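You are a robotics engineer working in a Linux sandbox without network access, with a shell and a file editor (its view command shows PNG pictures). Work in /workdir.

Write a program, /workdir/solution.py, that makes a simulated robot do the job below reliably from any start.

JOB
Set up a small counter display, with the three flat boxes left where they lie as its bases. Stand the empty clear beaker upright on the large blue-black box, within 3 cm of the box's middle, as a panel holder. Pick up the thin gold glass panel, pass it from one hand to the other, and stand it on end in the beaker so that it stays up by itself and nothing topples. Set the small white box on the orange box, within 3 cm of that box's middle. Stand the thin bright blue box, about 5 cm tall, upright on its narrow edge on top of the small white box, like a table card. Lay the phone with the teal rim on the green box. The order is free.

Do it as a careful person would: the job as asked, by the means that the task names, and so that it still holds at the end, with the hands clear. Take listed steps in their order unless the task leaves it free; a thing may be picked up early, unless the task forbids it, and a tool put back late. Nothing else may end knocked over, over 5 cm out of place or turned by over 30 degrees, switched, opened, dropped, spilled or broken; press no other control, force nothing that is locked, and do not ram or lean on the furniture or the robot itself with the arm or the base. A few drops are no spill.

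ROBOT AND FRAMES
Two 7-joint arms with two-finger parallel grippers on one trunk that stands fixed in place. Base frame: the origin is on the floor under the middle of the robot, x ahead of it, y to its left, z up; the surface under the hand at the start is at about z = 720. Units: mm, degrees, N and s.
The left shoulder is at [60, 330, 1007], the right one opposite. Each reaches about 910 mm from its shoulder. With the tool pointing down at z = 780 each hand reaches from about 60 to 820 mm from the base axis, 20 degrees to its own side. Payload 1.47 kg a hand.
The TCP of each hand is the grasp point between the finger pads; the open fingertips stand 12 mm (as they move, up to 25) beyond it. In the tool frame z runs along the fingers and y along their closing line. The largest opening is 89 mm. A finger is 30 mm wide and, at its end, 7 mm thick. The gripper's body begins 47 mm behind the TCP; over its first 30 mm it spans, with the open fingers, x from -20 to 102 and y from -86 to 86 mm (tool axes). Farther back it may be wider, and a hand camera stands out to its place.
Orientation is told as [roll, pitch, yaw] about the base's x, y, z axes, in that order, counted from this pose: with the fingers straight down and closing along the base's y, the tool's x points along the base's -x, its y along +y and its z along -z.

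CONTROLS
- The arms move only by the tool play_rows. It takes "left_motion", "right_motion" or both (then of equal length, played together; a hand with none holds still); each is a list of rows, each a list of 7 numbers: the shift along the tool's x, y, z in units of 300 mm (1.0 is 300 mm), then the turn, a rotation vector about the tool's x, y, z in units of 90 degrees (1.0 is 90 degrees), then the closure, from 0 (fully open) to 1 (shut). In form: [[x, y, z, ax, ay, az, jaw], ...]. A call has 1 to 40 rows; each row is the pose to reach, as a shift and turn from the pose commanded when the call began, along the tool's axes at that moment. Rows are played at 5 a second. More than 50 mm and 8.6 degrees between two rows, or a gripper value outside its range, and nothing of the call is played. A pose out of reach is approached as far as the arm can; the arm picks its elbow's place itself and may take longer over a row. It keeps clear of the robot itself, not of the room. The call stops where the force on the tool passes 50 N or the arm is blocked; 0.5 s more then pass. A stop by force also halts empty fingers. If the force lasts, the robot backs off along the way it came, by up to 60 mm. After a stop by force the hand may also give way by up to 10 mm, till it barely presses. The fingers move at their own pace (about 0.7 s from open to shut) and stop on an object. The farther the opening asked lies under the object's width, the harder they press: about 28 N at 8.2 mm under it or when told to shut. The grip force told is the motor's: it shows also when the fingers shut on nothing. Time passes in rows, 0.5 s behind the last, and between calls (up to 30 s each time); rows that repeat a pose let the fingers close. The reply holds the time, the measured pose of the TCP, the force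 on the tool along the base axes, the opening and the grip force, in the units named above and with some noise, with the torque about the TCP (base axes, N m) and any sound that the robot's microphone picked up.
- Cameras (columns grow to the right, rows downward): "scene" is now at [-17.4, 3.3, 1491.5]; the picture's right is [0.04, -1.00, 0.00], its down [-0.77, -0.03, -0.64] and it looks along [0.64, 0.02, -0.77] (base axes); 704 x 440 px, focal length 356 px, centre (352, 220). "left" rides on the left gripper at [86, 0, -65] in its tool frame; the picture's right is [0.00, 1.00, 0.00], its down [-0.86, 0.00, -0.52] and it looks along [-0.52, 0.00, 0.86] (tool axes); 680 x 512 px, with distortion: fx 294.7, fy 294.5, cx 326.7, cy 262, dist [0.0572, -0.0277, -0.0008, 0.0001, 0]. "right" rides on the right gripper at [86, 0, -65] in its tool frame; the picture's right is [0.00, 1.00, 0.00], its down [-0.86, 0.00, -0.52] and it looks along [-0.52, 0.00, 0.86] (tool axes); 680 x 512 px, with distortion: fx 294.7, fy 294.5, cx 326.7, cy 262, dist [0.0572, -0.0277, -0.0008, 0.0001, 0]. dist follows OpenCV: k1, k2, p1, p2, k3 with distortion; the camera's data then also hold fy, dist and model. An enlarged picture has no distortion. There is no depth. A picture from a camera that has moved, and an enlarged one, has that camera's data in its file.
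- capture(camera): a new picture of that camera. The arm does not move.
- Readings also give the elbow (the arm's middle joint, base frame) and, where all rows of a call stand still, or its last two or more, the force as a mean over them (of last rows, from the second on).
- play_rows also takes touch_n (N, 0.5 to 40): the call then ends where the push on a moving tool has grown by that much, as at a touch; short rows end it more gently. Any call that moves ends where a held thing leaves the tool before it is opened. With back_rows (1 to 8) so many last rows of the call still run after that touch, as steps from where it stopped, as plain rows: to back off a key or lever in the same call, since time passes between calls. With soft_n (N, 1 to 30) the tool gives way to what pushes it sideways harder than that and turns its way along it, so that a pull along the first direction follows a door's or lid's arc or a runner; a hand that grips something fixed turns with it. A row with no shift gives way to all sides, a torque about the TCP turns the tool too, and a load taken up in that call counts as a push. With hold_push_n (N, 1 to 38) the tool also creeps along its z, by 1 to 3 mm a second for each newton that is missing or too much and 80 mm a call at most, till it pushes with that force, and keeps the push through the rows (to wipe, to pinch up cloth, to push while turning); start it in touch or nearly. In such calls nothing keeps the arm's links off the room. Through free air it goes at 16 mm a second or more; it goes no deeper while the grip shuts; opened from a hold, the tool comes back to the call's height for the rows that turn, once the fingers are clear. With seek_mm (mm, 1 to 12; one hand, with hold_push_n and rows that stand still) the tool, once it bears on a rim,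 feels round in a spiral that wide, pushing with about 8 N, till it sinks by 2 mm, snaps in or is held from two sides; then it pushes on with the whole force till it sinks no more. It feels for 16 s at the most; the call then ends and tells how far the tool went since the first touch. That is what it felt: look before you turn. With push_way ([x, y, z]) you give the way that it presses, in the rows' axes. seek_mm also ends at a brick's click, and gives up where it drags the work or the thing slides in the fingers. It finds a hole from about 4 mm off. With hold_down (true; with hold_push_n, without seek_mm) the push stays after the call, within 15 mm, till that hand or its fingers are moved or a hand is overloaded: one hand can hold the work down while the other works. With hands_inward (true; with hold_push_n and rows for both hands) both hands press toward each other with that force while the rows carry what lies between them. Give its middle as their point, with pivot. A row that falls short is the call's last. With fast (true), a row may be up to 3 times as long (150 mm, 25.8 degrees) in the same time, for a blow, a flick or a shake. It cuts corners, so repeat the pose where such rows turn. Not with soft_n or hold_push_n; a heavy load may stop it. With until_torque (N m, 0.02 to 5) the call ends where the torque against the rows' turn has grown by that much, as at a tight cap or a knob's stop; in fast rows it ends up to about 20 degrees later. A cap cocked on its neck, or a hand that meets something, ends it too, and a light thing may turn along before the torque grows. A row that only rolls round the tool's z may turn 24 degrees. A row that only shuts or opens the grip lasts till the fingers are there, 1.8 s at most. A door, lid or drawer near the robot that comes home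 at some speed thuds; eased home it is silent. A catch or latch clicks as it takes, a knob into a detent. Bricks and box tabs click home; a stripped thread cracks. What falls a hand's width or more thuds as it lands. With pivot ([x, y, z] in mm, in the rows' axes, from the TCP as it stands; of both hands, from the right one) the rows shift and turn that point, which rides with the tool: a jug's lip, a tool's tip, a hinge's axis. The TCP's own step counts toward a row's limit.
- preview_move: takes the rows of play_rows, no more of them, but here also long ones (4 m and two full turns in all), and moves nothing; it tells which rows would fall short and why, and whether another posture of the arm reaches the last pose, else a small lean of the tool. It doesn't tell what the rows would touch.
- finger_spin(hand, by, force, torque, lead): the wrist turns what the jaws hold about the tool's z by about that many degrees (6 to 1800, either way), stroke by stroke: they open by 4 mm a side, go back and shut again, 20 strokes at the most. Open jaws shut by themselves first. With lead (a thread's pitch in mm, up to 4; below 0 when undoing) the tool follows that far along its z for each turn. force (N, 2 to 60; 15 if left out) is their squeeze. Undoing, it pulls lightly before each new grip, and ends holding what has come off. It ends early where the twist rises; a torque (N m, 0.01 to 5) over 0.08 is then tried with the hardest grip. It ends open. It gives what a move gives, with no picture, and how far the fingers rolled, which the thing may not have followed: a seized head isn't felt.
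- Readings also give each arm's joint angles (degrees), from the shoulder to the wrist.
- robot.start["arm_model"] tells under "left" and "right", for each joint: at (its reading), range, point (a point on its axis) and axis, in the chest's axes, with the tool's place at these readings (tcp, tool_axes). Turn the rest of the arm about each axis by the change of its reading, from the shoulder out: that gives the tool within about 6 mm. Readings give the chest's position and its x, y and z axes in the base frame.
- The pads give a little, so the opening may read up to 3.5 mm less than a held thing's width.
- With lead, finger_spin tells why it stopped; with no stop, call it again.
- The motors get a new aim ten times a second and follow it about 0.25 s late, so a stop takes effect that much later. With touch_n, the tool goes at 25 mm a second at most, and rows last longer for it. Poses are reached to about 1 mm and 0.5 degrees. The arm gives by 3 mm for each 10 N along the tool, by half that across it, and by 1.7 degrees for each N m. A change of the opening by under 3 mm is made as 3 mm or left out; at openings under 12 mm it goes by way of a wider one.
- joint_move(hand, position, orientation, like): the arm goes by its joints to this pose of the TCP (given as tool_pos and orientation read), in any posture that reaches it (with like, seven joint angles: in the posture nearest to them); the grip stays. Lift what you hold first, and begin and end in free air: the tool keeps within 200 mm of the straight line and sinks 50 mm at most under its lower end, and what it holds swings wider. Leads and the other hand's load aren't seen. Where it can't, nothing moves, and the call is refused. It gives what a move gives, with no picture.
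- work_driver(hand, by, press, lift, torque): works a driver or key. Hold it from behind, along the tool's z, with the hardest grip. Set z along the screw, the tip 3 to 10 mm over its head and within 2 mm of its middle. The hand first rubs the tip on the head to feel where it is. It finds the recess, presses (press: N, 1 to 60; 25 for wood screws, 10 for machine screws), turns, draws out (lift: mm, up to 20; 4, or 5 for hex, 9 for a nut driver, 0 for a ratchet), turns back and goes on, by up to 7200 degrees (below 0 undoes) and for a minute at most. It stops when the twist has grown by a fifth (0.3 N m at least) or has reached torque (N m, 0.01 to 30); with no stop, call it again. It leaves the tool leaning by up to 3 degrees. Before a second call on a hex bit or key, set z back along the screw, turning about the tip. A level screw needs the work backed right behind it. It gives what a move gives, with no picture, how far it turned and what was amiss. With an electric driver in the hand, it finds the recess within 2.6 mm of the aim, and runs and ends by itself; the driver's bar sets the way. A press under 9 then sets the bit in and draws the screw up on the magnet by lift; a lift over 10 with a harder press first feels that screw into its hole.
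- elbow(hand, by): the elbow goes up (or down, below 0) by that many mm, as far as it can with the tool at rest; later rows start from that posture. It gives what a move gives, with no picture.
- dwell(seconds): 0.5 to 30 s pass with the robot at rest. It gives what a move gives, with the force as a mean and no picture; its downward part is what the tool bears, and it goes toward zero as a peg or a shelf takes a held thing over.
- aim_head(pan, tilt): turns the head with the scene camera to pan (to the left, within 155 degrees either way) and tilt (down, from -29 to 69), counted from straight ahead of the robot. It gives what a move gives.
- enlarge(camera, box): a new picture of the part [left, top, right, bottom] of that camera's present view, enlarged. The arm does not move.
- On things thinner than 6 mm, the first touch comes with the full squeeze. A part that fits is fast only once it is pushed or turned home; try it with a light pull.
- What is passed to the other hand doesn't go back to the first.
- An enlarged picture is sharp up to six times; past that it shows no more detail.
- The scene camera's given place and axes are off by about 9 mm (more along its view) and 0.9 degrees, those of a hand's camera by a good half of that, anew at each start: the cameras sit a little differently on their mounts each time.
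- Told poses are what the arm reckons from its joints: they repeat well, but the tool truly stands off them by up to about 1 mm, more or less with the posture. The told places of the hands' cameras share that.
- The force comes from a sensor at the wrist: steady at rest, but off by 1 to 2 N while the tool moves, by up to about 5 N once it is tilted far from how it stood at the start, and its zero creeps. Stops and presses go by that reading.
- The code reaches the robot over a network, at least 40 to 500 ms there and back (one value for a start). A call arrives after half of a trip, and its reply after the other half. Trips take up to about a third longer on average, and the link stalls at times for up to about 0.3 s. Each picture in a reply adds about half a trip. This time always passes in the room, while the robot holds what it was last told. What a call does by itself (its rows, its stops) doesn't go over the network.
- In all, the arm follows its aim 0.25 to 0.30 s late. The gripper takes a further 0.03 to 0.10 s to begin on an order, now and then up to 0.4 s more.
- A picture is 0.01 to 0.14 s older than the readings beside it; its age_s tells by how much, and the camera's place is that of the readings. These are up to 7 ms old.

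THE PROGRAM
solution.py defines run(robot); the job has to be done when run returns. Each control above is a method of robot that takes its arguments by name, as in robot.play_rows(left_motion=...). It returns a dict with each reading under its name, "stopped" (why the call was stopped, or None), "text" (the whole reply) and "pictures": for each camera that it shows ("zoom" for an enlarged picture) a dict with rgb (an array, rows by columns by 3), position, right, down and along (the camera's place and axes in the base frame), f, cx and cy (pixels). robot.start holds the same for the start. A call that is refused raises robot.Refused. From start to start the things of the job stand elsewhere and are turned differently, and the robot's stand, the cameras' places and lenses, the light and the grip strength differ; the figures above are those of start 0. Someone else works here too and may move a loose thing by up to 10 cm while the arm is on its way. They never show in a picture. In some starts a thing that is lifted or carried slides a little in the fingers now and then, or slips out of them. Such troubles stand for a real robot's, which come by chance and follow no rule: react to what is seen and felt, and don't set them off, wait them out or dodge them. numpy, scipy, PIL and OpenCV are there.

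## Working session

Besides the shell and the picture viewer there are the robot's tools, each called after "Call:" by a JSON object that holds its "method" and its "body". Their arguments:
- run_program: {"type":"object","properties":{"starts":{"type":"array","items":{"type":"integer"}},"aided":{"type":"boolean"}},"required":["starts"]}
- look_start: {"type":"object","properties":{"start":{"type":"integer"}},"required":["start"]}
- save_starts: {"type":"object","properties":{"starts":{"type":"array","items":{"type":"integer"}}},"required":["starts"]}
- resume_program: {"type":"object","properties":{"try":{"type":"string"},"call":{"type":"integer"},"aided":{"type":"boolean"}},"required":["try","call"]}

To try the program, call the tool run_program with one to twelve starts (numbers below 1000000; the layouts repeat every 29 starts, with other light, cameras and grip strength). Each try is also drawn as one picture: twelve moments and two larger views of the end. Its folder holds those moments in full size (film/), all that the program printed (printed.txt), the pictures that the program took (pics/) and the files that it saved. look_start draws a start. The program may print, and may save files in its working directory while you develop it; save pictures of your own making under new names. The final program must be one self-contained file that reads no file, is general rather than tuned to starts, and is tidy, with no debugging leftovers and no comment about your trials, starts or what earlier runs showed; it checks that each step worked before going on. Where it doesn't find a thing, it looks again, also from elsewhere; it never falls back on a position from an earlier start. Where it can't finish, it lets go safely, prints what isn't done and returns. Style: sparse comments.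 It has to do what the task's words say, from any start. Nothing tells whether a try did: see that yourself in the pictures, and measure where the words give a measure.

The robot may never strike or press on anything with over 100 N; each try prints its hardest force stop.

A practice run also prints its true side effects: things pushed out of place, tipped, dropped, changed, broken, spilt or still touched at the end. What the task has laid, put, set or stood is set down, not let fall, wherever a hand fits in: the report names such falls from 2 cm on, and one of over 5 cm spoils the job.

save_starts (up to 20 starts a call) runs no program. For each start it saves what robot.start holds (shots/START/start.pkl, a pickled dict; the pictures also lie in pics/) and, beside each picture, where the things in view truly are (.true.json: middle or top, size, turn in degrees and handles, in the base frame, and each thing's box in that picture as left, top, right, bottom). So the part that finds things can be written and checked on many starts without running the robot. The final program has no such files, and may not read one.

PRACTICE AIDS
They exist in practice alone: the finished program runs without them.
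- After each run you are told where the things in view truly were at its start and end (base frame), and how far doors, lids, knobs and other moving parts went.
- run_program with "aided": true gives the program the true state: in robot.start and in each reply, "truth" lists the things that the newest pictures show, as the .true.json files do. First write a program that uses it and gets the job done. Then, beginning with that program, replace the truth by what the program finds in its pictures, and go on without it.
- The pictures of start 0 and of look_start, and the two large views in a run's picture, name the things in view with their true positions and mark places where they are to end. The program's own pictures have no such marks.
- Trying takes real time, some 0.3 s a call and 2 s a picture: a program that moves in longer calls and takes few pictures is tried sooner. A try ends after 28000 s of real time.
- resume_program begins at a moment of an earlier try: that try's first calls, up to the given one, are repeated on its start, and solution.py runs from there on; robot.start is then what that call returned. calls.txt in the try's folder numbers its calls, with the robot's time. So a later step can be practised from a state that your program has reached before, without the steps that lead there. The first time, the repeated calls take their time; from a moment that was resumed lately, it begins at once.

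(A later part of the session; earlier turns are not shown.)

```bash
cd /workdir && cat build.sh && wc -l src/*.py && cat src/a_geom.py src/b_arm.py
```

```text
#!/bin/bash
# ./build.sh [dev [extra.py]]
cd /workdir
cat src/a_geom.py src/b_arm.py src/c_plan.py src/d_view.py src/e_eyes.py src/f_job.py > /tmp/sol.py
if [ "$1" = dev ]; then cat src/z_dev.py $2 >> /tmp/sol.py; fi
python3 -m py_compile /tmp/sol.py && cp /tmp/sol.py solution.py; wc -l solution.py
  145 src/a_geom.py
  208 src/b_arm.py
  176 src/c_plan.py
  201 src/d_view.py
  154 src/e_eyes.py
  402 src/f_job.py
  100 src/z_dev.py
 1386 total
"""Sets up the counter display: beaker with panel, white box with blue card, phone."""
from itertools import product, takewhile

import cv2
import numpy as np
from scipy.spatial.distance import cdist
from scipy.spatial.transform import Rotation

TABLE = 720.0
OPEN, SQUEEZE = 88.7, 9.0
SIZES = {
    "dark box": (100, 190, 35), "orange box": (95, 180, 25), "green box": (85, 120, 22),
    "white box": (42, 46, 26), "blue box": (15, 62, 50), "phone": (71, 148, 8),
    "panel": (71, 149, 2), "beaker": (80, 80, 115), "stand": (74, 74, 0),
}
CORNER_RADIUS = {"phone": 9, "panel": 9, "beaker": 40, "stand": 37}
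BEAKER_PROFILE = ((0.965, -55), (1, 57.5))
BEAKER_FACETS = 14
BASES = ("dark box", "orange box", "green box")
ROUND = ("beaker", "stand")
GOALS = {"beaker": "dark box", "phone": "green box", "white box": "orange box", "blue box": "white box", "panel": "beaker"}


class Trouble(Exception):
    """A step did not go as planned."""


# ---------------------------------------------------------------- geometry

UP = np.array([0.0, 0.0, 1.0])
inverse = np.linalg.inv


def norm(v):
    return np.linalg.norm(v, axis=-1)


def unit(v):
    return v / np.maximum(norm(v), 1e-9)[..., None]


def dot(a, b):
    return np.sum(a * b, axis=-1)


def across(v, axis):
    return v - axis * dot(v, axis)[..., None]


def shift(x=0.0, y=0.0, z=0.0):
    T = np.eye(4)
    T[:3, 3] = x, y, z
    return T


def turn(x=0.0, y=0.0, z=0.0):
    T = np.eye(4)
    T[:3, :3] = cv2.Rodrigues(np.radians([x, y, z]))[0]
    return T


def about(point, T):
    return shift(*point) @ T @ shift(*np.negative(point))


def frame(position, z, x):
    T = shift(*position)
    T[:3, 2] = unit(np.asarray(z, float))
    T[:3, 0] = unit(across(np.asarray(x, float), T[:3, 2]))
    T[:3, 1] = np.cross(T[:3, 2], T[:3, 0])
    return T


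def apply(T, points):
    return points @ np.swapaxes(T[..., :3, :3], -1, -2) + T[..., None, :3, 3]


def apart(A, B):
    """Distance and angle between two poses."""
    cosine = (np.sum(A[:3, :3] * B[:3, :3]) - 1) / 2
    return norm(A[:3, 3] - B[:3, 3]), np.degrees(np.arccos(np.clip(cosine, -1, 1)))


def blend(A, B, t):
    rotvec = Rotation.from_matrix(A[:3, :3].T @ B[:3, :3]).as_rotvec(degrees=True)
    return shift(*(t * (B[:3, 3] - A[:3, 3]))) @ A @ turn(*(t * rotvec))


def heading(v):
    return np.degrees(np.arctan2(v[1], v[0]))


def block(x, y, z, step=np.inf):
    """Points on the surface of a box given by its three ranges."""
    axes = [np.linspace(a, b, max(int(np.ceil(abs(b - a) / step)), 1) + 1) for a, b in (x, y, z)]
    points = np.array(list(product(*axes)))
    return points[((points == points.min(0)) | (points == points.max(0))).any(1)]


DOWN = turn(y=180)


class Thing:
    def __init__(self, name, pose, size=None):
        self.name, self.pose = name, pose
        self.size = np.array(SIZES[name] if size is None else size, float)
        half, radius = self.size / 2, CORNER_RADIUS.get(name, 0)
        arc = np.linspace(0, np.pi / 2, 1 + radius // 3)
        quarter = half[:2] - radius + radius * np.c_[np.cos(arc), np.sin(arc)]
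        ring = np.unique(np.vstack([quarter * sign for sign in product((1, -1), repeat=2)]).round(6), axis=0)
        profile = BEAKER_PROFILE if name == "beaker" else ((1, -half[2]), (1, half[2]))
        self.corners = np.vstack([np.c_[ring * scale, np.full(len(ring), z)] for scale, z in profile])
        self.skin = self.corners if name in ROUND else block(*zip(-half, half), step=25)

    @property
    def centre(self):
        return self.pose[:3, 3]

    @property
    def height(self):
        return np.abs(self.pose[2, :3]) @ self.size

    @property
    def top(self):
        return self.centre[2] + self.height / 2

    @property
    def foot(self):
        return self.centre[2] - self.height / 2

    @property
    def upright(self):
        return abs(self.pose[2, 2]) > 0.97

    def solid(self):
        return apply(self.pose, self.corners)

    def visible_corners(self):
        """Of the white box only the top stands out from what is around it."""
        return self.corners[np.argsort(self.solid()[:, 2])[4:]] if self.name == "white box" else self.corners

    def offset_from(self, other):
        return norm(self.centre[:2] - other.centre[:2])


# ---------------------------------------------------------------- arms

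def tip_length(gap):
    """How far the fingertips stand beyond the TCP; the linkage carries them forward as it shuts."""
    return np.sqrt(55.0 ** 2 - (gap / 2 - 9) ** 2) - 30.0


def finger_points(gap):
    tip, y = tip_length(gap), gap / 2
    one = np.vstack([block((-15, 15), (y, y + 7), (tip - 14, tip), 10),
                     block((-15, 15), (y, y + 14), (tip - 50, tip - 18), 16)])
    return np.vstack([one, one * [1, -1, 1]])


def link_points(gap):
    return np.array([[x, y, z] for x in (-15, 15) for y, z in
                     zip(np.linspace(gap / 2 + 20, 53 + 0.38 * gap, 4), np.linspace(-34, -62, 4))])


def body_points(gap):
    wrist = [[48 * np.cos(a), 48 * np.sin(a), z] for a in np.arange(10) * np.pi / 5 for z in (-130, -170, -210)]
    return np.vstack([link_points(gap), link_points(gap) * [1, -1, 1], wrist,
                      block((-26, 26), (-50, 50), (-100, -47), 20),
                      block((-55, -35), (-15, 15), (-120, -72), 30),
                      block((70, 104), (-15, 15), (-85, -47), 20)])


UNDERSIDE = 66 * unit(np.array([(x, y, -1.0) for x, y in product((-1.2, 0, 1.2), repeat=2)]))


class Arm:
    UPPER, FORE, OFFSET, TOOL = 297.7, 351.2, 76.0, 247.0
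    SPAN, ROLL = 634.0, 162.0

    def __init__(self, robot, readings, side):
        self.robot, self.readings, self.side = robot, readings, side
        self.sign = 1 if side == "left" else -1
        self.shoulder = np.add(readings["chest position"], readings["arm_model"][side]["point"][0])
        self.opening = OPEN
        self.load = self.in_hand = None

    def read(self, name):
        return self.readings[f"{self.side}_{name}"]

    @property
    def pose(self):
        T = shift(*self.read("tool_pos"))
        T[:3, :3] = Rotation.from_euler("xyz", self.read("orientation"), degrees=True).as_matrix()
        return T @ DOWN

    @property
    def gap(self):
        return self.read("finger_gap")

    def holds(self):
        return self.gap > self.opening + 1.5 and self.read("gripper_force") > 5

    def solids(self):
        """The hand as convex parts, for masking it in pictures."""
        finger = finger_points(self.gap)
        finger = finger[finger[:, 1] > 0]
        link = np.vstack([link_points(self.gap), block((-15, 15), (self.gap / 2, 45), (-48, -62))])
        parts = [part * [1, side, 1] for part in (finger, link) for side in (1, -1)]
        return [apply(self.pose, part) for part in (*parts, block((-26, 26), (-50, 50), (-250, -47)))]

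    def wrist(self, position, z):
        """Shoulder-to-wrist span, direction of the wrist offset and wrist bend, with the elbow up."""
        back = self.shoulder - position + self.TOOL * z
        inward = unit(across(back, z))
        span = norm(back - self.OFFSET * inward)
        for _ in range(3):
            line = self.OFFSET * inward - back
            length = np.clip(norm(line), 100, self.UPPER + self.FORE - 1)
            line = unit(line)
            slope = np.arccos((length ** 2 + self.FORE ** 2 - self.UPPER ** 2) / (2 * length * self.FORE))
            slope = (slope + np.radians(12.7))[..., None]
            fore = line * np.cos(slope) - unit(across(UP, line)) * np.sin(slope)
            inward = -unit(across(fore, z))
        bend = np.degrees(np.arctan2(norm(np.cross(fore, z)), dot(fore, z)))
        return span, inward, np.where(dot(inward, back) < 0, -bend, bend)

    def posture(self, T):
        span, inward, bend = self.wrist(T[..., :3, 3], T[..., :3, 2])
        roll = self.sign * np.degrees(np.arctan2(-dot(inward, T[..., :3, 1]), -dot(inward, T[..., :3, 0])))
        return span, roll, bend

    def strain(self, T):
        """Cost of holding these poses; infinite where the arm cannot."""
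        span, roll, bend = self.posture(T)
        cost = np.maximum(span - 610, 0) / 12 + np.maximum(abs(roll) - 135, 0) / 15 + np.maximum(40 - bend, 0) / 10
        return np.where((span < self.SPAN) & (span > 230) & (abs(roll) < self.ROLL) & (bend > 20), cost, np.inf)

    def outline(self, poses, gap):
        """Points on the hand, the wrist and the forearm at these poses."""
        position, z = poses[:, :3, 3], poses[:, :3, 2]
        centre = position - self.TOOL * z
        wrist = centre + self.OFFSET * self.wrist(position, z)[1]
        fore = unit(self.shoulder + [0, 0, 120] - wrist)
        joints = np.stack([centre] + [wrist + d * fore for d in (0, 50, 100, 150, 200)], 1)
        links = (joints[:, :, None] + UNDERSIDE).reshape(len(poses), -1, 3)
        return np.concatenate([apply(poses, body_points(gap)), links], 1)

    def pulled_in(self, position, z):
        for _ in range(40):
            excess = self.wrist(position, z)[0] - self.SPAN
            if excess < 0.1:
                break
            position = position + max(excess, 1) * unit(across(self.shoulder - position, UP))
        return position

    def route(self, goal, height):
        """Poses up to the height, across and down to the goal, the wrist rolling the way it can."""
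        start = self.pose
        first, last = self.posture(start)[1], self.posture(goal)[1]
        first += 360 * np.round((self.read("joint angles")[6] - first) / 360)
        a, b = start[:3, 3], goal[:3, 3]
        high_a, high_b = (np.array([p[0], p[1], max(p[2], height)]) for p in (a, b))
        path = []
        for p, q, t0, t1 in ((a, high_a, 0, 0), (high_a, high_b, 0, 1), (high_b, b, 1, 1)):
            count = norm(q - p) / 20 + (t1 - t0) * (abs(last - first) + apart(start, goal)[1]) / 15
            for s in np.linspace(0, 1, int(np.ceil(count)) + 1)[1:]:
                t = t0 + s * (t1 - t0)
                z = unit(start[:3, 2] * (1 - t) + goal[:3, 2] * t)
                position = self.pulled_in(p + s * (q - p), z)
                roll = first + t * (last - first)
                path.append(frame(position, z, -self.wrist(position, z)[1]) @ turn(z=-self.sign * roll))
        return path[:-1] + [goal]

    def note(self, reply):
        self.readings.update(reply)
        if self.load:
            self.load.pose = self.pose @ self.in_hand

    def call(self, poses, **options):
        base, rows = inverse(self.pose), []
        for T in poses:
            step = base @ T
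            rotvec = Rotation.from_matrix(step[:3, :3]).as_rotvec(degrees=True)
            rows.append([*(step[:3, 3] / 300).tolist(), *(rotvec / 90).tolist(), float(1 - self.opening / OPEN)])
        self.note(self.robot.play_rows(**{f"{self.side}_motion": rows}, **options))
        if self.load and not self.holds():
            raise Trouble(f"the {self.load.name} slipped out of the {self.side} hand")
        return self.readings["stopped"]

    def follow(self, path, pace=1.0, **options):
        """Plays the path with eased ends. Returns why it was stopped, or None."""
        path = [self.pose] + list(path)
        steps = [max(d / 44, a / 7.5, 1e-6) / pace for d, a in (apart(A, B) for A, B in zip(path, path[1:]))]
        marks = np.concatenate([[0], np.cumsum(steps)])
        rows = np.arange(int(np.ceil(marks[-1])) + (0 if options else 2))
        speed = np.minimum(np.minimum(rows, rows[::-1]) + 1, 1 if options else 3)
        poses = []
        for mark in np.cumsum(speed) / speed.sum() * marks[-1]:
            k = min(np.searchsorted(marks, mark) - 1, len(steps) - 1)
            poses.append(blend(path[k], path[k + 1], (mark - marks[k]) / steps[k]))
        count = next((k for k, T in enumerate(poses[:40]) if apart(self.pose, T)[1] > 168), min(len(poses), 40))
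        stopped = self.call(poses[:count], **options)
        distance, angle = apart(self.pose, poses[count - 1])
        if stopped or distance > (12 if poses[count:] else 5.5) or angle > 4:
            return stopped or "it fell short"
        return self.follow(poses[count - 1:], pace, **options) if poses[count:] else None

    def move(self, path, pace=1.0):
        stopped = self.follow(path, pace)
        if stopped:
            raise Trouble(f"the {self.side} arm stopped: {stopped}")

    def feel(self, path, step, force=4.0):
        """Moves along the path in short rows; tells whether something was touched."""
        stopped = self.follow(path, step / 44, touch_n=force)
        if stopped and "as much as was asked" not in stopped:
            raise Trouble(f"the {self.side} arm stopped: {stopped}")
        return bool(stopped)

    def rise(self, by, pace=0.6):
        z = self.pose[:3, 2]
        goal = shift(*self.pulled_in(self.pose[:3, 3] + by * UP, z) - self.pose[:3, 3]) @ self.pose
        self.move([goal], pace)

    def set_opening(self, opening, rows=1):
        """Drives the fingers to an opening, over several rows for a gentle pace."""
        stages = np.linspace(self.gap, min(opening, OPEN), rows + 1)[1:]
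        self.opening = stages[-1]
        motion = [[0.0] * 6 + [float(np.clip(1 - gap / OPEN, 0, 1))] for gap in [*stages, stages[-1]]]
        self.note(self.robot.play_rows(**{f"{self.side}_motion": motion}))

    def raise_elbow(self):
        position, z = self.pose[:3, 3], self.pose[:3, 2]
        line = unit(position - self.TOOL * z + self.OFFSET * self.wrist(position, z)[1] - self.shoulder)
        if unit(across(self.read("elbow") - self.shoulder, line)) @ unit(across(UP, line)) < np.cos(np.radians(30)):
            self.note(self.robot.elbow(hand=self.side, by=200))

    def twist(self):
        """How far the shoulder's joints are wound against each other; in the end it runs the first into its limit."""
        return abs(self.read("joint angles")[0] + self.sign * heading(self.pose[:3, 3] - self.shoulder))

    def unwind(self):
        if self.twist() < 20:
            return
        joints = self.read("joint angles")
        like = [-self.sign * heading(self.pose[:3, 3] - self.shoulder), 0, 0, joints[3], 0, joints[5], self.posture(self.pose)[1]]
        try:
            self.note(self.robot.joint_move(hand=self.side, position=self.read("tool_pos"),
                                            orientation=self.read("orientation"), like=[float(a) for a in like]))
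        except self.robot.Refused:
            self.raise_elbow()
```

```bash
cd /workdir && cat src/c_plan.py src/d_view.py
```

```text
# ---------------------------------------------------------------- free space and grasps

CELL, CORNER, GRID = 4.0, np.array([100.0, -800.0]), (250, 400)
MAP_X, MAP_Y = np.indices(GRID) * CELL + CORNER[:, None, None]
HOVER = 70.0
GRIP_DEPTH = {"phone": 10, "white box": 20, "blue box": 32, "beaker": 40, "panel": 16}


def cells(points):
    index = np.clip(np.round((points[..., :2] - CORNER) / CELL).astype(int), 0, np.subtract(GRID, 1))
    return index[..., 0], index[..., 1]


def disc(radius):
    return cv2.getStructuringElement(cv2.MORPH_ELLIPSE, (2 * int(radius) + 1,) * 2)


def footprint(thing, margin=0):
    mask = np.zeros(GRID, np.uint8)
    outline = np.stack(cells(thing.solid())[::-1], 1).astype(np.int32)
    cv2.fillConvexPoly(mask, cv2.convexHull(outline), 1)
    return cv2.dilate(mask, disc(margin / CELL)) > 0


class Heights:
    """A height map of obstacles that tells how far sets of points keep from them."""
    RADII = (0, 4, 8, 12, 20, 32)

    def __init__(self, heights):
        self.maps = [cv2.dilate(heights.astype(np.float32), disc(r / CELL)) for r in self.RADII]

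    def clearance(self, world):
        index, z = cells(world), world[..., 2]
        best = np.clip(z - self.maps[0][index], -20, 40)
        for radius, heights in zip(self.RADII[1:], self.maps[1:]):
            best = np.minimum(best, np.hypot(radius - 2, np.maximum(z - heights[index], 0)))
        return best.min(-1)


class Space:
    """Known things are hard obstacles; the clutter map errs on the tall side, so it only costs."""

    def __init__(self, things, clutter):
        heights = np.zeros(GRID)
        for thing in things:
            standing_panel = thing.name == "panel" and not thing.upright
            heights = np.maximum(heights, footprint(thing, 20 * standing_panel) * (thing.top + 10 * standing_panel))
        self.known, self.clutter = Heights(heights), Heights(clutter)

    def cost(self, points):
        known, clutter = self.known.clearance(points), self.clutter.clearance(points)
        cost = (np.maximum(24 - known, 0) / 7) ** 2 + (np.maximum(12 - clutter, 0) / 8) ** 2
        return np.where(known > 3, cost, np.inf)

    def hand_cost(self, arm, poses, gap, floor=TABLE):
        body, fingers = arm.outline(poses, gap), apply(poses, finger_points(gap))
        low = body[..., 2].min(-1) - floor
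        cost = self.cost(np.concatenate([body, fingers], 1)) + (np.maximum(20 - low, 0) / 5) ** 2
        return np.where((low > 8) & (fingers[..., 2].min(-1) > floor - 2), cost, np.inf)


class Grasp:
    def __init__(self, pose, in_hand, width, cost, on_floor):
        self.pose, self.in_hand, self.width, self.cost, self.on_floor = pose, in_hand, width, cost, on_floor
        self.opening = min(width + 34, OPEN)


def closing_lines(thing):
    """Directions across which a thing fits the jaws, each with its width."""
    if thing.name in ROUND and thing.upright:
        return [(turn(z=a)[:3, 0], thing.size[0]) for a in range(0, 360, 15)]
    level = np.argsort(abs(thing.pose[2, :3]))[:2]
    if thing.name == "blue box" and thing.upright:
        level = [0]
    return [(sign * thing.pose[:3, k], thing.size[k]) for k in level for sign in (1, -1) if thing.size[k] <= 80]


def touches_palm(thing, in_hand):
    x, y, z = apply(in_hand, thing.skin).T
    return np.any((z < -41) & (abs(y) < 55) & ((abs(x) < 30) | (abs(x - 87) < 24)))


def grasps(thing, floor, slides):
    """Grips from above, slid along the thing and leaning. A twisted one lets the jaws turn it into line."""
    pad = np.array(list(product(np.arange(-15, 15.1), np.arange(-36, 0.1))))
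    axis = np.argmax(abs(thing.pose[2, :3]))
    upward, half = thing.pose[:3, axis] * np.sign(thing.pose[2, axis]), thing.size[axis] / 2
    twists = (0,) if thing.name in ROUND else (0, -4, 4, -8, 8) + (-14, 14) * (thing.name == "phone")
    skews = (0, -3, 3, -6, 6) if thing.foot > floor + 30 else (0,)
    found = []
    for (line, width), lean in product(closing_lines(thing), (0, 10, -10, 20, -20, 30, -30, 38, -38, 46, -46)):
        sine, cosine = np.sin(np.radians(lean)), np.cos(np.radians(lean))
        lowest = floor + 1 + 15 * abs(sine)
        tip = max(thing.centre[2] + half - GRIP_DEPTH[thing.name] * cosine, lowest)
        along, depth = pad[:, 0] * cosine + pad[:, 1] * sine, pad[:, 1] * cosine - pad[:, 0] * sine
        touching = abs(tip - depth - thing.centre[2]) < half + 0.5
        if not touching.any():
            continue
        reach_in = shift(-along[touching].mean(), 0, thing.centre[2] - tip) @ turn(y=lean) @ shift(z=-tip_length(width))
        for (slide, slide_cost), skew in product(slides, skews):
            contact = frame(thing.centre, -upward, np.cross(line, -upward)) @ shift(slide)
            in_hand = inverse(contact @ turn(x=skew) @ reach_in) @ thing.pose
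            if not touches_palm(thing, in_hand):
                cost = slide_cost + (lean / 22) ** 2 + (skew / 3) ** 2
                found += [Grasp(contact @ turn(z=twist) @ turn(x=skew) @ reach_in, in_hand, width,
                                cost + (twist / 3.5) ** 2, tip == lowest) for twist in twists]
    return found


def reach_cost(arm, poses, rise=HOVER):
    return np.where(poses[:, 2, 2] < -0.55, arm.strain(poses) + arm.strain(shift(z=rise) @ poses) / 2, np.inf)


def cheapest(costs, count):
    return [k for k in np.argsort(costs)[:count] if np.isfinite(costs[k])]


def by_cost(options):
    return min(options, key=lambda option: option[0])


def settle(costs, extra):
    """The lowest of the costs and its row, once extra(rows) is added; that is worked out only as far as needed."""
    best, order = (np.inf, 0), cheapest(costs, 300)
    for rows in (order[k:k + 12] for k in range(0, len(order), 12)):
        if costs[rows[0]] < best[0]:
            best = by_cost([best, *zip(costs[rows] + extra(rows), rows)])
    return best


def rank_grasps(arm, candidates, space, floor):
    """The grasps that this arm can make, as (cost, grasp), cheapest first."""
    ranked = []
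    for opening in {g.opening for g in candidates}:
        group = [g for g in candidates if g.opening == opening]
        poses = np.array([g.pose for g in group])
        costs = np.array([g.cost for g in group]) + reach_cost(arm, poses)
        rows = cheapest(costs, 900)
        if rows:
            ranked += zip(costs[rows] + space.hand_cost(arm, poses[rows], opening, floor), [group[k] for k in rows])
    return sorted((pair for pair in ranked if np.isfinite(pair[0])), key=lambda pair: pair[0])[:80]


class Spots:
    """Poses in which a thing may be set down, with their costs."""

    def __init__(self, thing, poses, costs, space, floor):
        self.space, self.floor = space, floor
        poses = np.array(poses)
        costs = costs + space.cost(apply(poses, thing.skin))
        keep = np.argsort(costs)[:600]
        self.poses, self.costs = poses[keep], costs[keep]

    def best(self, arm, in_hand, width):
        """The cost and the thing's pose for the best spot, held like this."""
        tools = self.poses @ inverse(in_hand)
        cost, row = settle(self.costs + reach_cost(arm, tools),
                           lambda rows: self.space.hand_cost(arm, tools[rows], min(width + 20, OPEN), self.floor))
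        return cost, self.poses[row]


# Poses in which the right hand may offer the panel, its free end toward the left hand.
OFFERS = np.array([shift(x, y, z) @ turn(z=yaw) @ turn(x=rise) for x, y, z, yaw, rise in
                   product((420, 480, 540), range(-150, 151, 75), (880, 930, 980, 1030), (-20, 0, 20), (0, 15, 30, 45))])
MIRROR = np.diag([1.0, -1, 1, 1])


def held_end(in_hand):
    return np.sign((inverse(in_hand) @ [0, 0, 5, 1])[1])


def hands_apart(A, B):
    hand = np.vstack([finger_points(OPEN), body_points(OPEN)])
    return cdist(apply(A, hand), apply(B, hand)).min()


# ---------------------------------------------------------------- pictures

WOOD = np.array([198, 175, 115], np.float32)


def ramp(x, a, b):
    return np.clip((x - a) / (b - a), 0, 1)


def band(x, a, b, soft):
    return ramp(x, a - soft, a) * ramp(x, b + soft, b)


def dimmed_wood(r, b, g):
    """Clear glass shows as wood that is darker than the wood around it."""
    wood = LOOKS["wood"](r, b, g)
    total, weight = (cv2.blur(cv2.blur(image, (111, 111)), (111, 111)) for image in (wood * (r + g), wood))
    return 0.4 * (1 - wood) * ramp(g, -1, -0.7) + wood * ramp(total / (weight + 1e-3) - r - g, -0.04, 0.12)


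# How much a pixel looks like a thing, from log(red / green), log(blue / green) and log(green / wood's green).
LOOKS = {
    "wood": lambda r, b, g: band(r, 0.03, 0.22, 0.04) * band(b, -0.7, -0.24, 0.08) * ramp(g, -1.0, -0.7),
    "dark box": lambda r, b, g: ramp(g, -0.3, -0.7) * band(b, -0.2, 0.4, 0.15) * band(r, -0.25, 0.12, 0.1),
    "orange box": lambda r, b, g: ramp(r, 0.22, 0.36) * ramp(b + 0.8 * r, 0.1, -0.1),
    "green box": lambda r, b, g: ramp(r, -0.05, -0.25) * ramp(b - 0.5 * r, 0.05, -0.08),
    "blue box": lambda r, b, g: ramp(b, 0.3, 0.7) * ramp(r, -0.6, -0.35),
    "white box": lambda r, b, g: band(b, -0.06, 0.14, 0.16) * band(r, -0.08, 0.08, 0.08) * ramp(g, -0.5, -0.15),
    "teal": lambda r, b, g: ramp(r, -0.08, -0.22) * band(b - 0.2 * r, -0.2, 0.1, 0.1),
    "phone": lambda r, b, g: np.maximum(ramp(g, -0.2, -0.7) * ramp(b, -0.35, -0.2), LOOKS["teal"](r, b, g)),
    "panel": lambda r, b, g: band(b, -0.29, -0.15, 0.1) * band(r, 0.05, 0.17, 0.04) * ramp(g, -0.9, -0.6),
    "beaker": dimmed_wood,
}


def sample(image, pixels):
    pixels = pixels.astype(np.float32)
    return cv2.remap(image, pixels[..., 0], pixels[..., 1], cv2.INTER_LINEAR)


class View:
    """A picture, white-balanced on the wood. The mount, shared per camera, corrects its told place."""

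    def __init__(self, picture, mount, hands, things):
        self.told, self.mount = frame(picture["position"], picture["along"], picture["right"]), mount
        self.K = np.array([[picture["f"], 0, picture["cx"] - 0.5],
                           [0, picture.get("fy", picture["f"]), picture["cy"] - 0.5], [0, 0, 1]])
        rgb, valid = picture["rgb"].astype(np.float32), np.ones(picture["rgb"].shape[:2], np.float32)
        if picture.get("dist") is not None:
            rgb, valid = (cv2.undistort(image, self.K, np.array(picture["dist"], float)) for image in (rgb, valid))
        self.rgb, self.valid = cv2.GaussianBlur(rgb, (0, 0), 0.6) + 3, valid > 0.99
        r, b, g = self.tones()
        wood = (r > 0) & (r < 0.3) & (b < -0.25) & (b > -0.8) & (g > -1) & ~self.cover(things)
        if wood.mean() > 0.03:
            self.rgb *= WOOD / np.median(self.rgb[wood], 0)
        self.hands, self.looks = hands, {}

    def tones(self):
        red, green, blue = cv2.split(np.log(self.rgb))
        return red - green, blue - green, green - np.log(WOOD[1])

    def look(self, name):
        if name not in self.looks:
            printed = self.look("white box") / 2 if name in BASES else 0
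            self.looks[name] = np.maximum(LOOKS[name](*self.tones()), printed).astype(np.float32)
        return self.looks[name]

    @property
    def pose(self):
        return self.told @ shift(*self.mount[:3]) @ turn(*self.mount[3:])

    def project(self, points):
        local = apply(inverse(self.pose), points) @ self.K.T
        return local[..., :2] / np.maximum(local[..., 2:], 5), local[..., 2]

    def shows(self, points):
        pixels, depth = self.project(points)
        return depth.min() > 15 and (pixels.max(0) > 0).all() and (pixels.min(0) < self.valid.shape[::-1]).all()

    def cover(self, solids, margin=0):
        """The pixels that these convex solids cover."""
        mask = np.zeros(self.valid.shape, np.uint8)
        for points in solids:
            pixels, depth = self.project(points)
            if depth.max() > 10:
                outline = cv2.convexHull(np.round(pixels[depth > 10].clip(-2e4, 2e4)).astype(np.int32))
                cv2.fillConvexPoly(mask, outline, 1)
                if margin:
                    cv2.polylines(mask, [outline], True, 1, 2 * margin)
        return mask > 0

    def clear(self, solids=()):
        return (self.valid & ~self.cover(self.hands, 6) & ~self.cover(solids, 2)).astype(np.float32)

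    def on_plane(self, image, z):
        """The image as it falls on the map's cells at a height."""
        H = self.K @ inverse(self.pose)[:3] @ [[0, CELL, CORNER[0]], [CELL, 0, CORNER[1]], [0, 0, z], [0, 0, 1]]
        ahead = H[2, 0] * np.arange(GRID[1]) + H[2, 1] * np.arange(GRID[0])[:, None] + H[2, 2] > 20
        return cv2.warpPerspective(image, H, GRID[::-1], flags=cv2.INTER_LINEAR | cv2.WARP_INVERSE_MAP) * ahead


class Sighting:
    """Where a thing's outline is found in a view, within a radius (mm) of where it is expected."""
    INNER, OUTER = np.s_[:, 2:-14], np.s_[:, 14:-2]

    def __init__(self, view, thing, radius, clear):
        self.view, self.thing = view, thing
        self.points, self.normals = self.outline()
        pixels, depth = view.project(apply(thing.pose, self.points))
        zoom = view.K[0, 0] / depth.mean()
        pitch = 0.5 * max(1, zoom * (1.1 if thing.name == "beaker" else 0.6))
        count = int(max(radius * zoom / pitch, 8))
        steps = np.arange(-count - 8, count + 9) * pitch
        strip = pixels[:, None] + steps[:, None] * self.normals[:, None]
        contrast, response, visible = (self.glass_edges if thing.name == "beaker" else self.edges)(strip)
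        clear = sample(clear, strip) > 0.99
        visible, steps = visible & clear[self.INNER] & clear[self.OUTER], steps[8:-8]
        best = np.argmax(response * visible * (1 - 0.5 * (steps / steps[-1]) ** 2), 1)
        rows = np.arange(len(best))
        near = np.clip(best[:, None] + np.arange(-3, 4), 0, len(steps) - 1)
        peak = contrast[rows[:, None], near] ** 4 + 1e-9
        self.targets = pixels + (np.sum(steps[near] * peak, 1) / peak.sum(1))[:, None] * self.normals
        self.visible, self.tolerance = visible[:, count], 1 + 0.8 * zoom
        self.weights = ramp((response * visible)[rows, best], 3, 10) * self.visible

    def outline(self):
        """Evenly spread points of the thing on its silhouette, with their outward normals in the picture."""
        corners = self.thing.visible_corners()
        pixels = self.view.project(apply(self.thing.pose, corners))[0]
        ring = cv2.convexHull(pixels.astype(np.float32), returnPoints=False).ravel()
        sides = pixels[np.roll(ring, -1)] - pixels[ring]
        marks = np.concatenate([[0], np.cumsum(norm(sides))])
        at = np.linspace(0, marks[-1], int(np.clip(marks[-1] / 4, 24, 120)), endpoint=False) + 1e-3
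        k = np.clip(np.searchsorted(marks, at) - 1, 0, len(ring) - 1)
        t = ((at - marks[k]) / (marks[k + 1] - marks[k]))[:, None]
        return corners[ring[k]] * (1 - t) + corners[np.roll(ring, -1)[k]] * t, unit(sides[k][:, ::-1] * [1, -1])

    def edges(self, strip):
        colour = sample(self.view.rgb, strip) * ([1.4, 0.4, 0.4] if self.thing.name == "phone" else 1)
        contrast = norm(cv2.blur(colour[:, 10:-6] - colour[:, 6:-10], (1, 3)))
        like = cv2.blur(sample(self.view.look(self.thing.name), strip), (5, 3))
        return contrast, contrast * np.maximum(0.15 + like[self.INNER] - like[self.OUTER], 0), True

    def glass_edges(self, strip):
        """Glass darkens the wood behind it and hazes the dark box; its foot has no sharp edge."""
        red = sample(self.view.rgb, strip)[..., 0]
        wood, dark = (cv2.erode(sample(self.view.look(name), strip), np.ones((1, 11)))[:, 8:-8] > level
                      for name, level in (("wood", 0.2), ("dark box", 0.6)))
        step = np.clip(red[:, 10:-6] - red[:, 6:-10], -25, 25) * (1.0 * wood - 1.5 * dark)
        contrast = 1.2 * np.maximum(cv2.blur(step, (1, 7)), 0)
        return contrast, contrast, (wood | dark) & (self.points[:, 2:] > BEAKER_PROFILE[0][1] + 1)

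    def misfit(self):
        return dot(self.view.project(apply(self.thing.pose, self.points))[0] - self.targets, self.normals)

    def matched(self):
        """How many points of the outline lie on an edge of the right colour."""
        matched = self.weights * (abs(self.misfit()) < self.tolerance)
        if self.thing.name != "phone":
            return matched.sum()
        rim = sample(self.view.look("teal"), self.targets[:, None] - np.arange(4)[:, None] * self.normals[:, None])
        return matched.sum() * (0.3 + 0.7 * ramp(matched @ rim.max(1) / (matched.sum() + 1), 0.03, 0.25))

    def slopes(self):
        """How the misfit grows as the thing (base axes) and the camera (own axes) shift and turn."""
        pose, world = self.view.pose, apply(self.thing.pose, self.points)
        local = apply(inverse(pose), world)
        slope = np.c_[self.normals, -dot(self.normals, local[:, :2]) / local[:, 2]] * self.view.K[0, 0] / local[:, 2:]
        outer = slope @ pose[:3, :3].T
        twist = np.cross(world - self.thing.centre, outer)
        if self.thing.name in ROUND:
            twist = across(twist, self.thing.pose[:3, 2])
        return np.c_[outer, np.radians(twist)], -np.c_[slope, np.radians(np.cross(local, slope))]


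# Rows are the ways in which a thing may differ from its expected pose, each by its likely amount.
SLIDING = 10 * np.eye(6)[[0, 1, 5]]
LEVEL = 10 * np.eye(6)[[0, 1, 2, 5]]
MOUNT_ERROR = np.array([6, 6, 8, 0.7, 0.7, 0.7])


def adjust(sightings, things, freedom, moved, mounts, scale):
    """Moves the things, within their freedom, and the mounts so that the outlines meet their targets."""
    count = len(freedom)
    stiffness = np.concatenate([np.ones(len(moved))] + [MOUNT_ERROR ** -2] * len(mounts))
    for _ in range(4):
        H, pull = np.diag(stiffness), -stiffness * np.concatenate([moved, *mounts])
        for s in sightings:
            misfit, (of_thing, of_camera) = s.misfit(), s.slopes()
            J = np.hstack([of_thing @ freedom.T * (thing is s.thing) for thing in things] +
                          [of_camera * (mount is s.view.mount) for mount in mounts])
            weights = s.weights / (1 + (misfit / scale / s.tolerance) ** 2) / s.tolerance ** 2
            H, pull = H + J.T * weights @ J, pull - J.T * weights @ misfit
        step = np.linalg.solve(H, pull)
        moved += step[:len(moved)]
        for thing, v in zip(things, step[:len(moved)].reshape(-1, count) @ freedom):
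            thing.pose = shift(*v[:3]) @ about(thing.centre, turn(*v[3:])) @ thing.pose
        for mount, v in zip(mounts, step[len(moved):].reshape(-1, 6)):
            mount += v
```

```bash
cd /workdir && cat src/e_eyes.py
```

```text
# ---------------------------------------------------------------- finding things

LEVELS = TABLE + np.array([0, 8, 16, 28, 40, 55, 70, 90, 110, 135, 160, 190, 220, 260])
REACHABLE = np.hypot(MAP_X, MAP_Y) < 980
FLAT = np.eye(4)


def template(shape, yaw):
    """A filter that answers to this flat outline against its surroundings."""
    size = int(abs(shape).max() * 1.5 / CELL) + 5
    inside = np.zeros((2 * size + 1,) * 2, np.uint8)
    outline = (shape @ turn(z=yaw)[:2, :2].T / CELL + size)[:, ::-1]
    cv2.fillConvexPoly(inside, cv2.convexHull(np.round(outline * 16).astype(np.int32)), 1, shift=4)
    ring = cv2.dilate(inside, disc(4)) - cv2.dilate(inside, disc(1))
    return (inside / inside.sum() - ring / ring.sum()).astype(np.float32)


class Eyes:
    def __init__(self, robot, arms):
        self.robot, self.arms, self.things = robot, arms, {}
        self.mounts = {camera: np.zeros(6) for camera in ("scene", *arms)}
        self.free = np.zeros((len(LEVELS), *GRID), bool)
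        self.clutter, self.scene = np.zeros(GRID), None

    def look(self, camera, box=None):
        reply = self.robot.capture(camera=camera) if box is None else self.robot.enlarge(camera=camera, box=box)
        hands = [solid for arm in self.arms.values() for solid in arm.solids()]
        return View(next(iter(reply["pictures"].values())), self.mounts[camera], hands,
                    [thing.solid() for thing in self.things.values()])

    def close_up(self, point, span):
        """The scene camera's enlarged view of a stretch of that many mm around a point."""
        self.scene = self.scene or self.look("scene")
        (pixel,), (depth,) = self.scene.project(np.array([point], float))
        limit = np.array(self.scene.valid.shape[::-1])
        size = limit * np.clip(span * self.scene.K[0, 0] / depth / limit[0], 1 / 6, 1)
        corner = np.clip(pixel - size / 2, 0, limit - size)
        return self.look("scene", [int(v) for v in (*corner, *corner + size)])

    def overview(self):
        return [self.close_up((520, y, TABLE), 800) for y in (230, -230)]

    def unblocked(self, view, thing):
        """The pixels in which nothing known stands before the thing."""
        return view.clear([other.solid() for other in self.things.values()
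                           if other.name not in (thing.name, "beaker") and other.centre[2] > thing.top])

    def fit(self, things, views, radii, freedom=SLIDING, mounts=()):
        """Draws the things' outlines onto the views' edges. Returns the share of them that is seen there."""
        pairs = [(view, thing, self.unblocked(view, thing)) for view in views for thing in things if view.shows(thing.solid())]
        moved = np.zeros(len(things) * len(freedom))
        for radius in radii:
            sightings = [Sighting(view, thing, radius, clear) for view, thing, clear in pairs if view.shows(thing.solid())]
            adjust(sightings, things, freedom, moved, mounts, max(radius / 4, 0.6))
        visible = sum(s.visible.sum() for s in sightings)
        return sum(s.matched() for s in sightings) / max([visible, 1] + [0.4 * len(s.visible) for s in sightings])

    def guesses(self, name, views, rests=(FLAT,), floors=((TABLE, True),)):
        """Poses at which the views, laid over each other in a level plane, have the thing's colour and size."""
        found = []
        for rest, (floor, area) in product(rests, floors):
            model = Thing(name, rest)
            model.pose = shift(z=floor + model.height / 2) @ rest
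            shape = apply(model.pose, model.visible_corners())
            total, weight = np.zeros(GRID, np.float32), np.full(GRID, 0.3, np.float32)
            for view in views:
                clear = self.unblocked(view, model)
                total += view.on_plane(cv2.blur((view.look(name) - 0.5) * clear, (3, 3)), shape[:, 2].mean())
                weight += view.on_plane(clear, shape[:, 2].mean())
            yaws = [0] if name in ROUND and model.upright else range(0, 180, 12)
            scores = np.array([cv2.filter2D(total / weight, -1, template(shape[:, :2], yaw)) for yaw in yaws])
            best = scores.max(0) * (area & REACHABLE)
            for i, j in np.argwhere((best == cv2.dilate(best, np.ones((11, 11)))) & (best > 0.12)):
                pose = shift(MAP_X[i, j], MAP_Y[i, j]) @ turn(z=yaws[scores[:, i, j].argmax()]) @ model.pose
                found.append((best[i, j], pose))
        return sorted(found, key=lambda guess: -guess[0])[:8 * len(rests)]

    def find(self, name, views, rests=(FLAT,), floors=((TABLE, True),), freedom=SLIDING):
        """Looks for the thing, also where it was last known. Notes its pose and tells whether it was found."""
        known = self.things.get(name)
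        guesses = self.guesses(name, views, rests, floors)
        if name == "white box":
            guesses += [(likeness, about(pose[:3, 3], turn(z=90)) @ pose) for likeness, pose in guesses[:4]]
        ranked = []
        for likeness, pose in guesses + ([(0.9, known.pose)] if known else []):
            thing = Thing(name, pose)
            unmoved = known is not None and pose is known.pose
            share = self.fit([thing], views, (8, 5, 3) if unmoved else (14, 6, 3), freedom)
            if share > (0.5 if unmoved else 0.68) - 0.1 * (name == "beaker"):
                ranked.append((share + likeness / 3, thing))
        if ranked:
            best = max(ranked, key=lambda pair: pair[0])[1]
            self.things.setdefault(name, best).pose = best.pose
        return bool(ranked)

    def track(self, thing, views):
        """Looks for the thing, resting as it did, within the distance that someone may have moved it."""
        near = np.hypot(MAP_X - thing.centre[0], MAP_Y - thing.centre[1]) < 130
        return self.find(thing.name, views, [shift(*-thing.centre) @ thing.pose], [(thing.foot, near)])

    def seek(self, name, views):
        """Looks for a thing that may have fallen anywhere and onto any side."""
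        held = [arm.load for arm in self.arms.values()]
        floors = [(TABLE, True)] + [(t.top, footprint(t, 8)) for t in self.things.values()
                                    if t.name not in (name, "beaker", "panel", "blue box") and t not in held]
        rests = [FLAT, turn(x=90), turn(y=90)][:{"white box": 3, "blue box": 3, "beaker": 2}.get(name, 1)]
        return self.find(name, views, rests, floors)

    def refit(self, arm, views):
        """Measures how the load lies in the hand, where it may slide and swing between the pads."""
        axes, lever = arm.pose[:3, :3].T, arm.load.centre - arm.pose[:3, 3]
        freedom = np.vstack([np.c_[axes, 0 * axes], np.c_[np.radians(np.cross(axes, lever)), axes]])
        if self.fit([arm.load], views, (14, 7, 3, 3), freedom * np.c_[[4, 0.5, 4, 2, 4, 2]]) > 0.55:
            arm.in_hand = inverse(arm.pose) @ arm.load.pose
        arm.load.pose = arm.pose @ arm.in_hand

    def take_stock(self, views):
        """Finds all things and, from them, the cameras' true places. Returns the names of those not found."""
        def calibrate(radii):
            boxes = [thing for name, thing in self.things.items() if name.endswith("box")]
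            self.fit(boxes, views, radii, mounts=list(self.mounts.values()))

        self.things.clear()
        for name in (*BASES, "blue box"):
            for _, pose in self.guesses(name, views)[:1]:
                self.things[name] = Thing(name, pose)
        calibrate((22, 10, 4))
        self.things.clear()
        if self.find("panel", views, floors=[(z, True) for z in TABLE + np.arange(0, 130, 20)], freedom=LEVEL):
            (x, y, _), height = self.things["panel"].centre, max(self.things["panel"].foot - TABLE, 0)
            self.things["stand"] = Thing("stand", shift(x, y, TABLE + height / 2), (*SIZES["stand"][:2], height))
        for name in (*BASES, "blue box", "white box", "phone", "beaker"):
            self.find(name, views)
        calibrate((4, 3))
        return [name for name in (*BASES, *GOALS) if name not in self.things]

    def carve(self, views):
        """Maps the clutter: wherever wood or a known thing's top is seen, the space before it is free."""
        things = self.things.values()
        for view in views:
            clear = view.clear()
            wood = (cv2.medianBlur(view.look("wood"), 5) > 0.5) & ~view.cover([thing.solid() for thing in things], 2)
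            for free, z in zip(self.free, LEVELS):
                seen = wood | view.cover([thing.solid() for thing in things if thing.top < z], 2)
                free |= view.on_plane(seen * clear, z) > 0.9
        for thing in things:
            self.free[0] |= footprint(thing, 8) & (thing.foot < TABLE + 5)
        self.bare = cv2.morphologyEx(self.free[0].astype(np.uint8), cv2.MORPH_CLOSE, disc(2))
        table = np.zeros(GRID, np.uint8)
        cv2.fillConvexPoly(table, cv2.convexHull(cv2.findNonZero(cv2.erode(self.bare, disc(3)))), 1)
        heights = np.where(self.free.any(0), LEVELS[self.free.argmax(0)], LEVELS[-1]) * ~self.free[0] * table
        self.clutter = cv2.morphologyEx(heights.astype(np.float32), cv2.MORPH_OPEN, np.ones((3, 3)))
```

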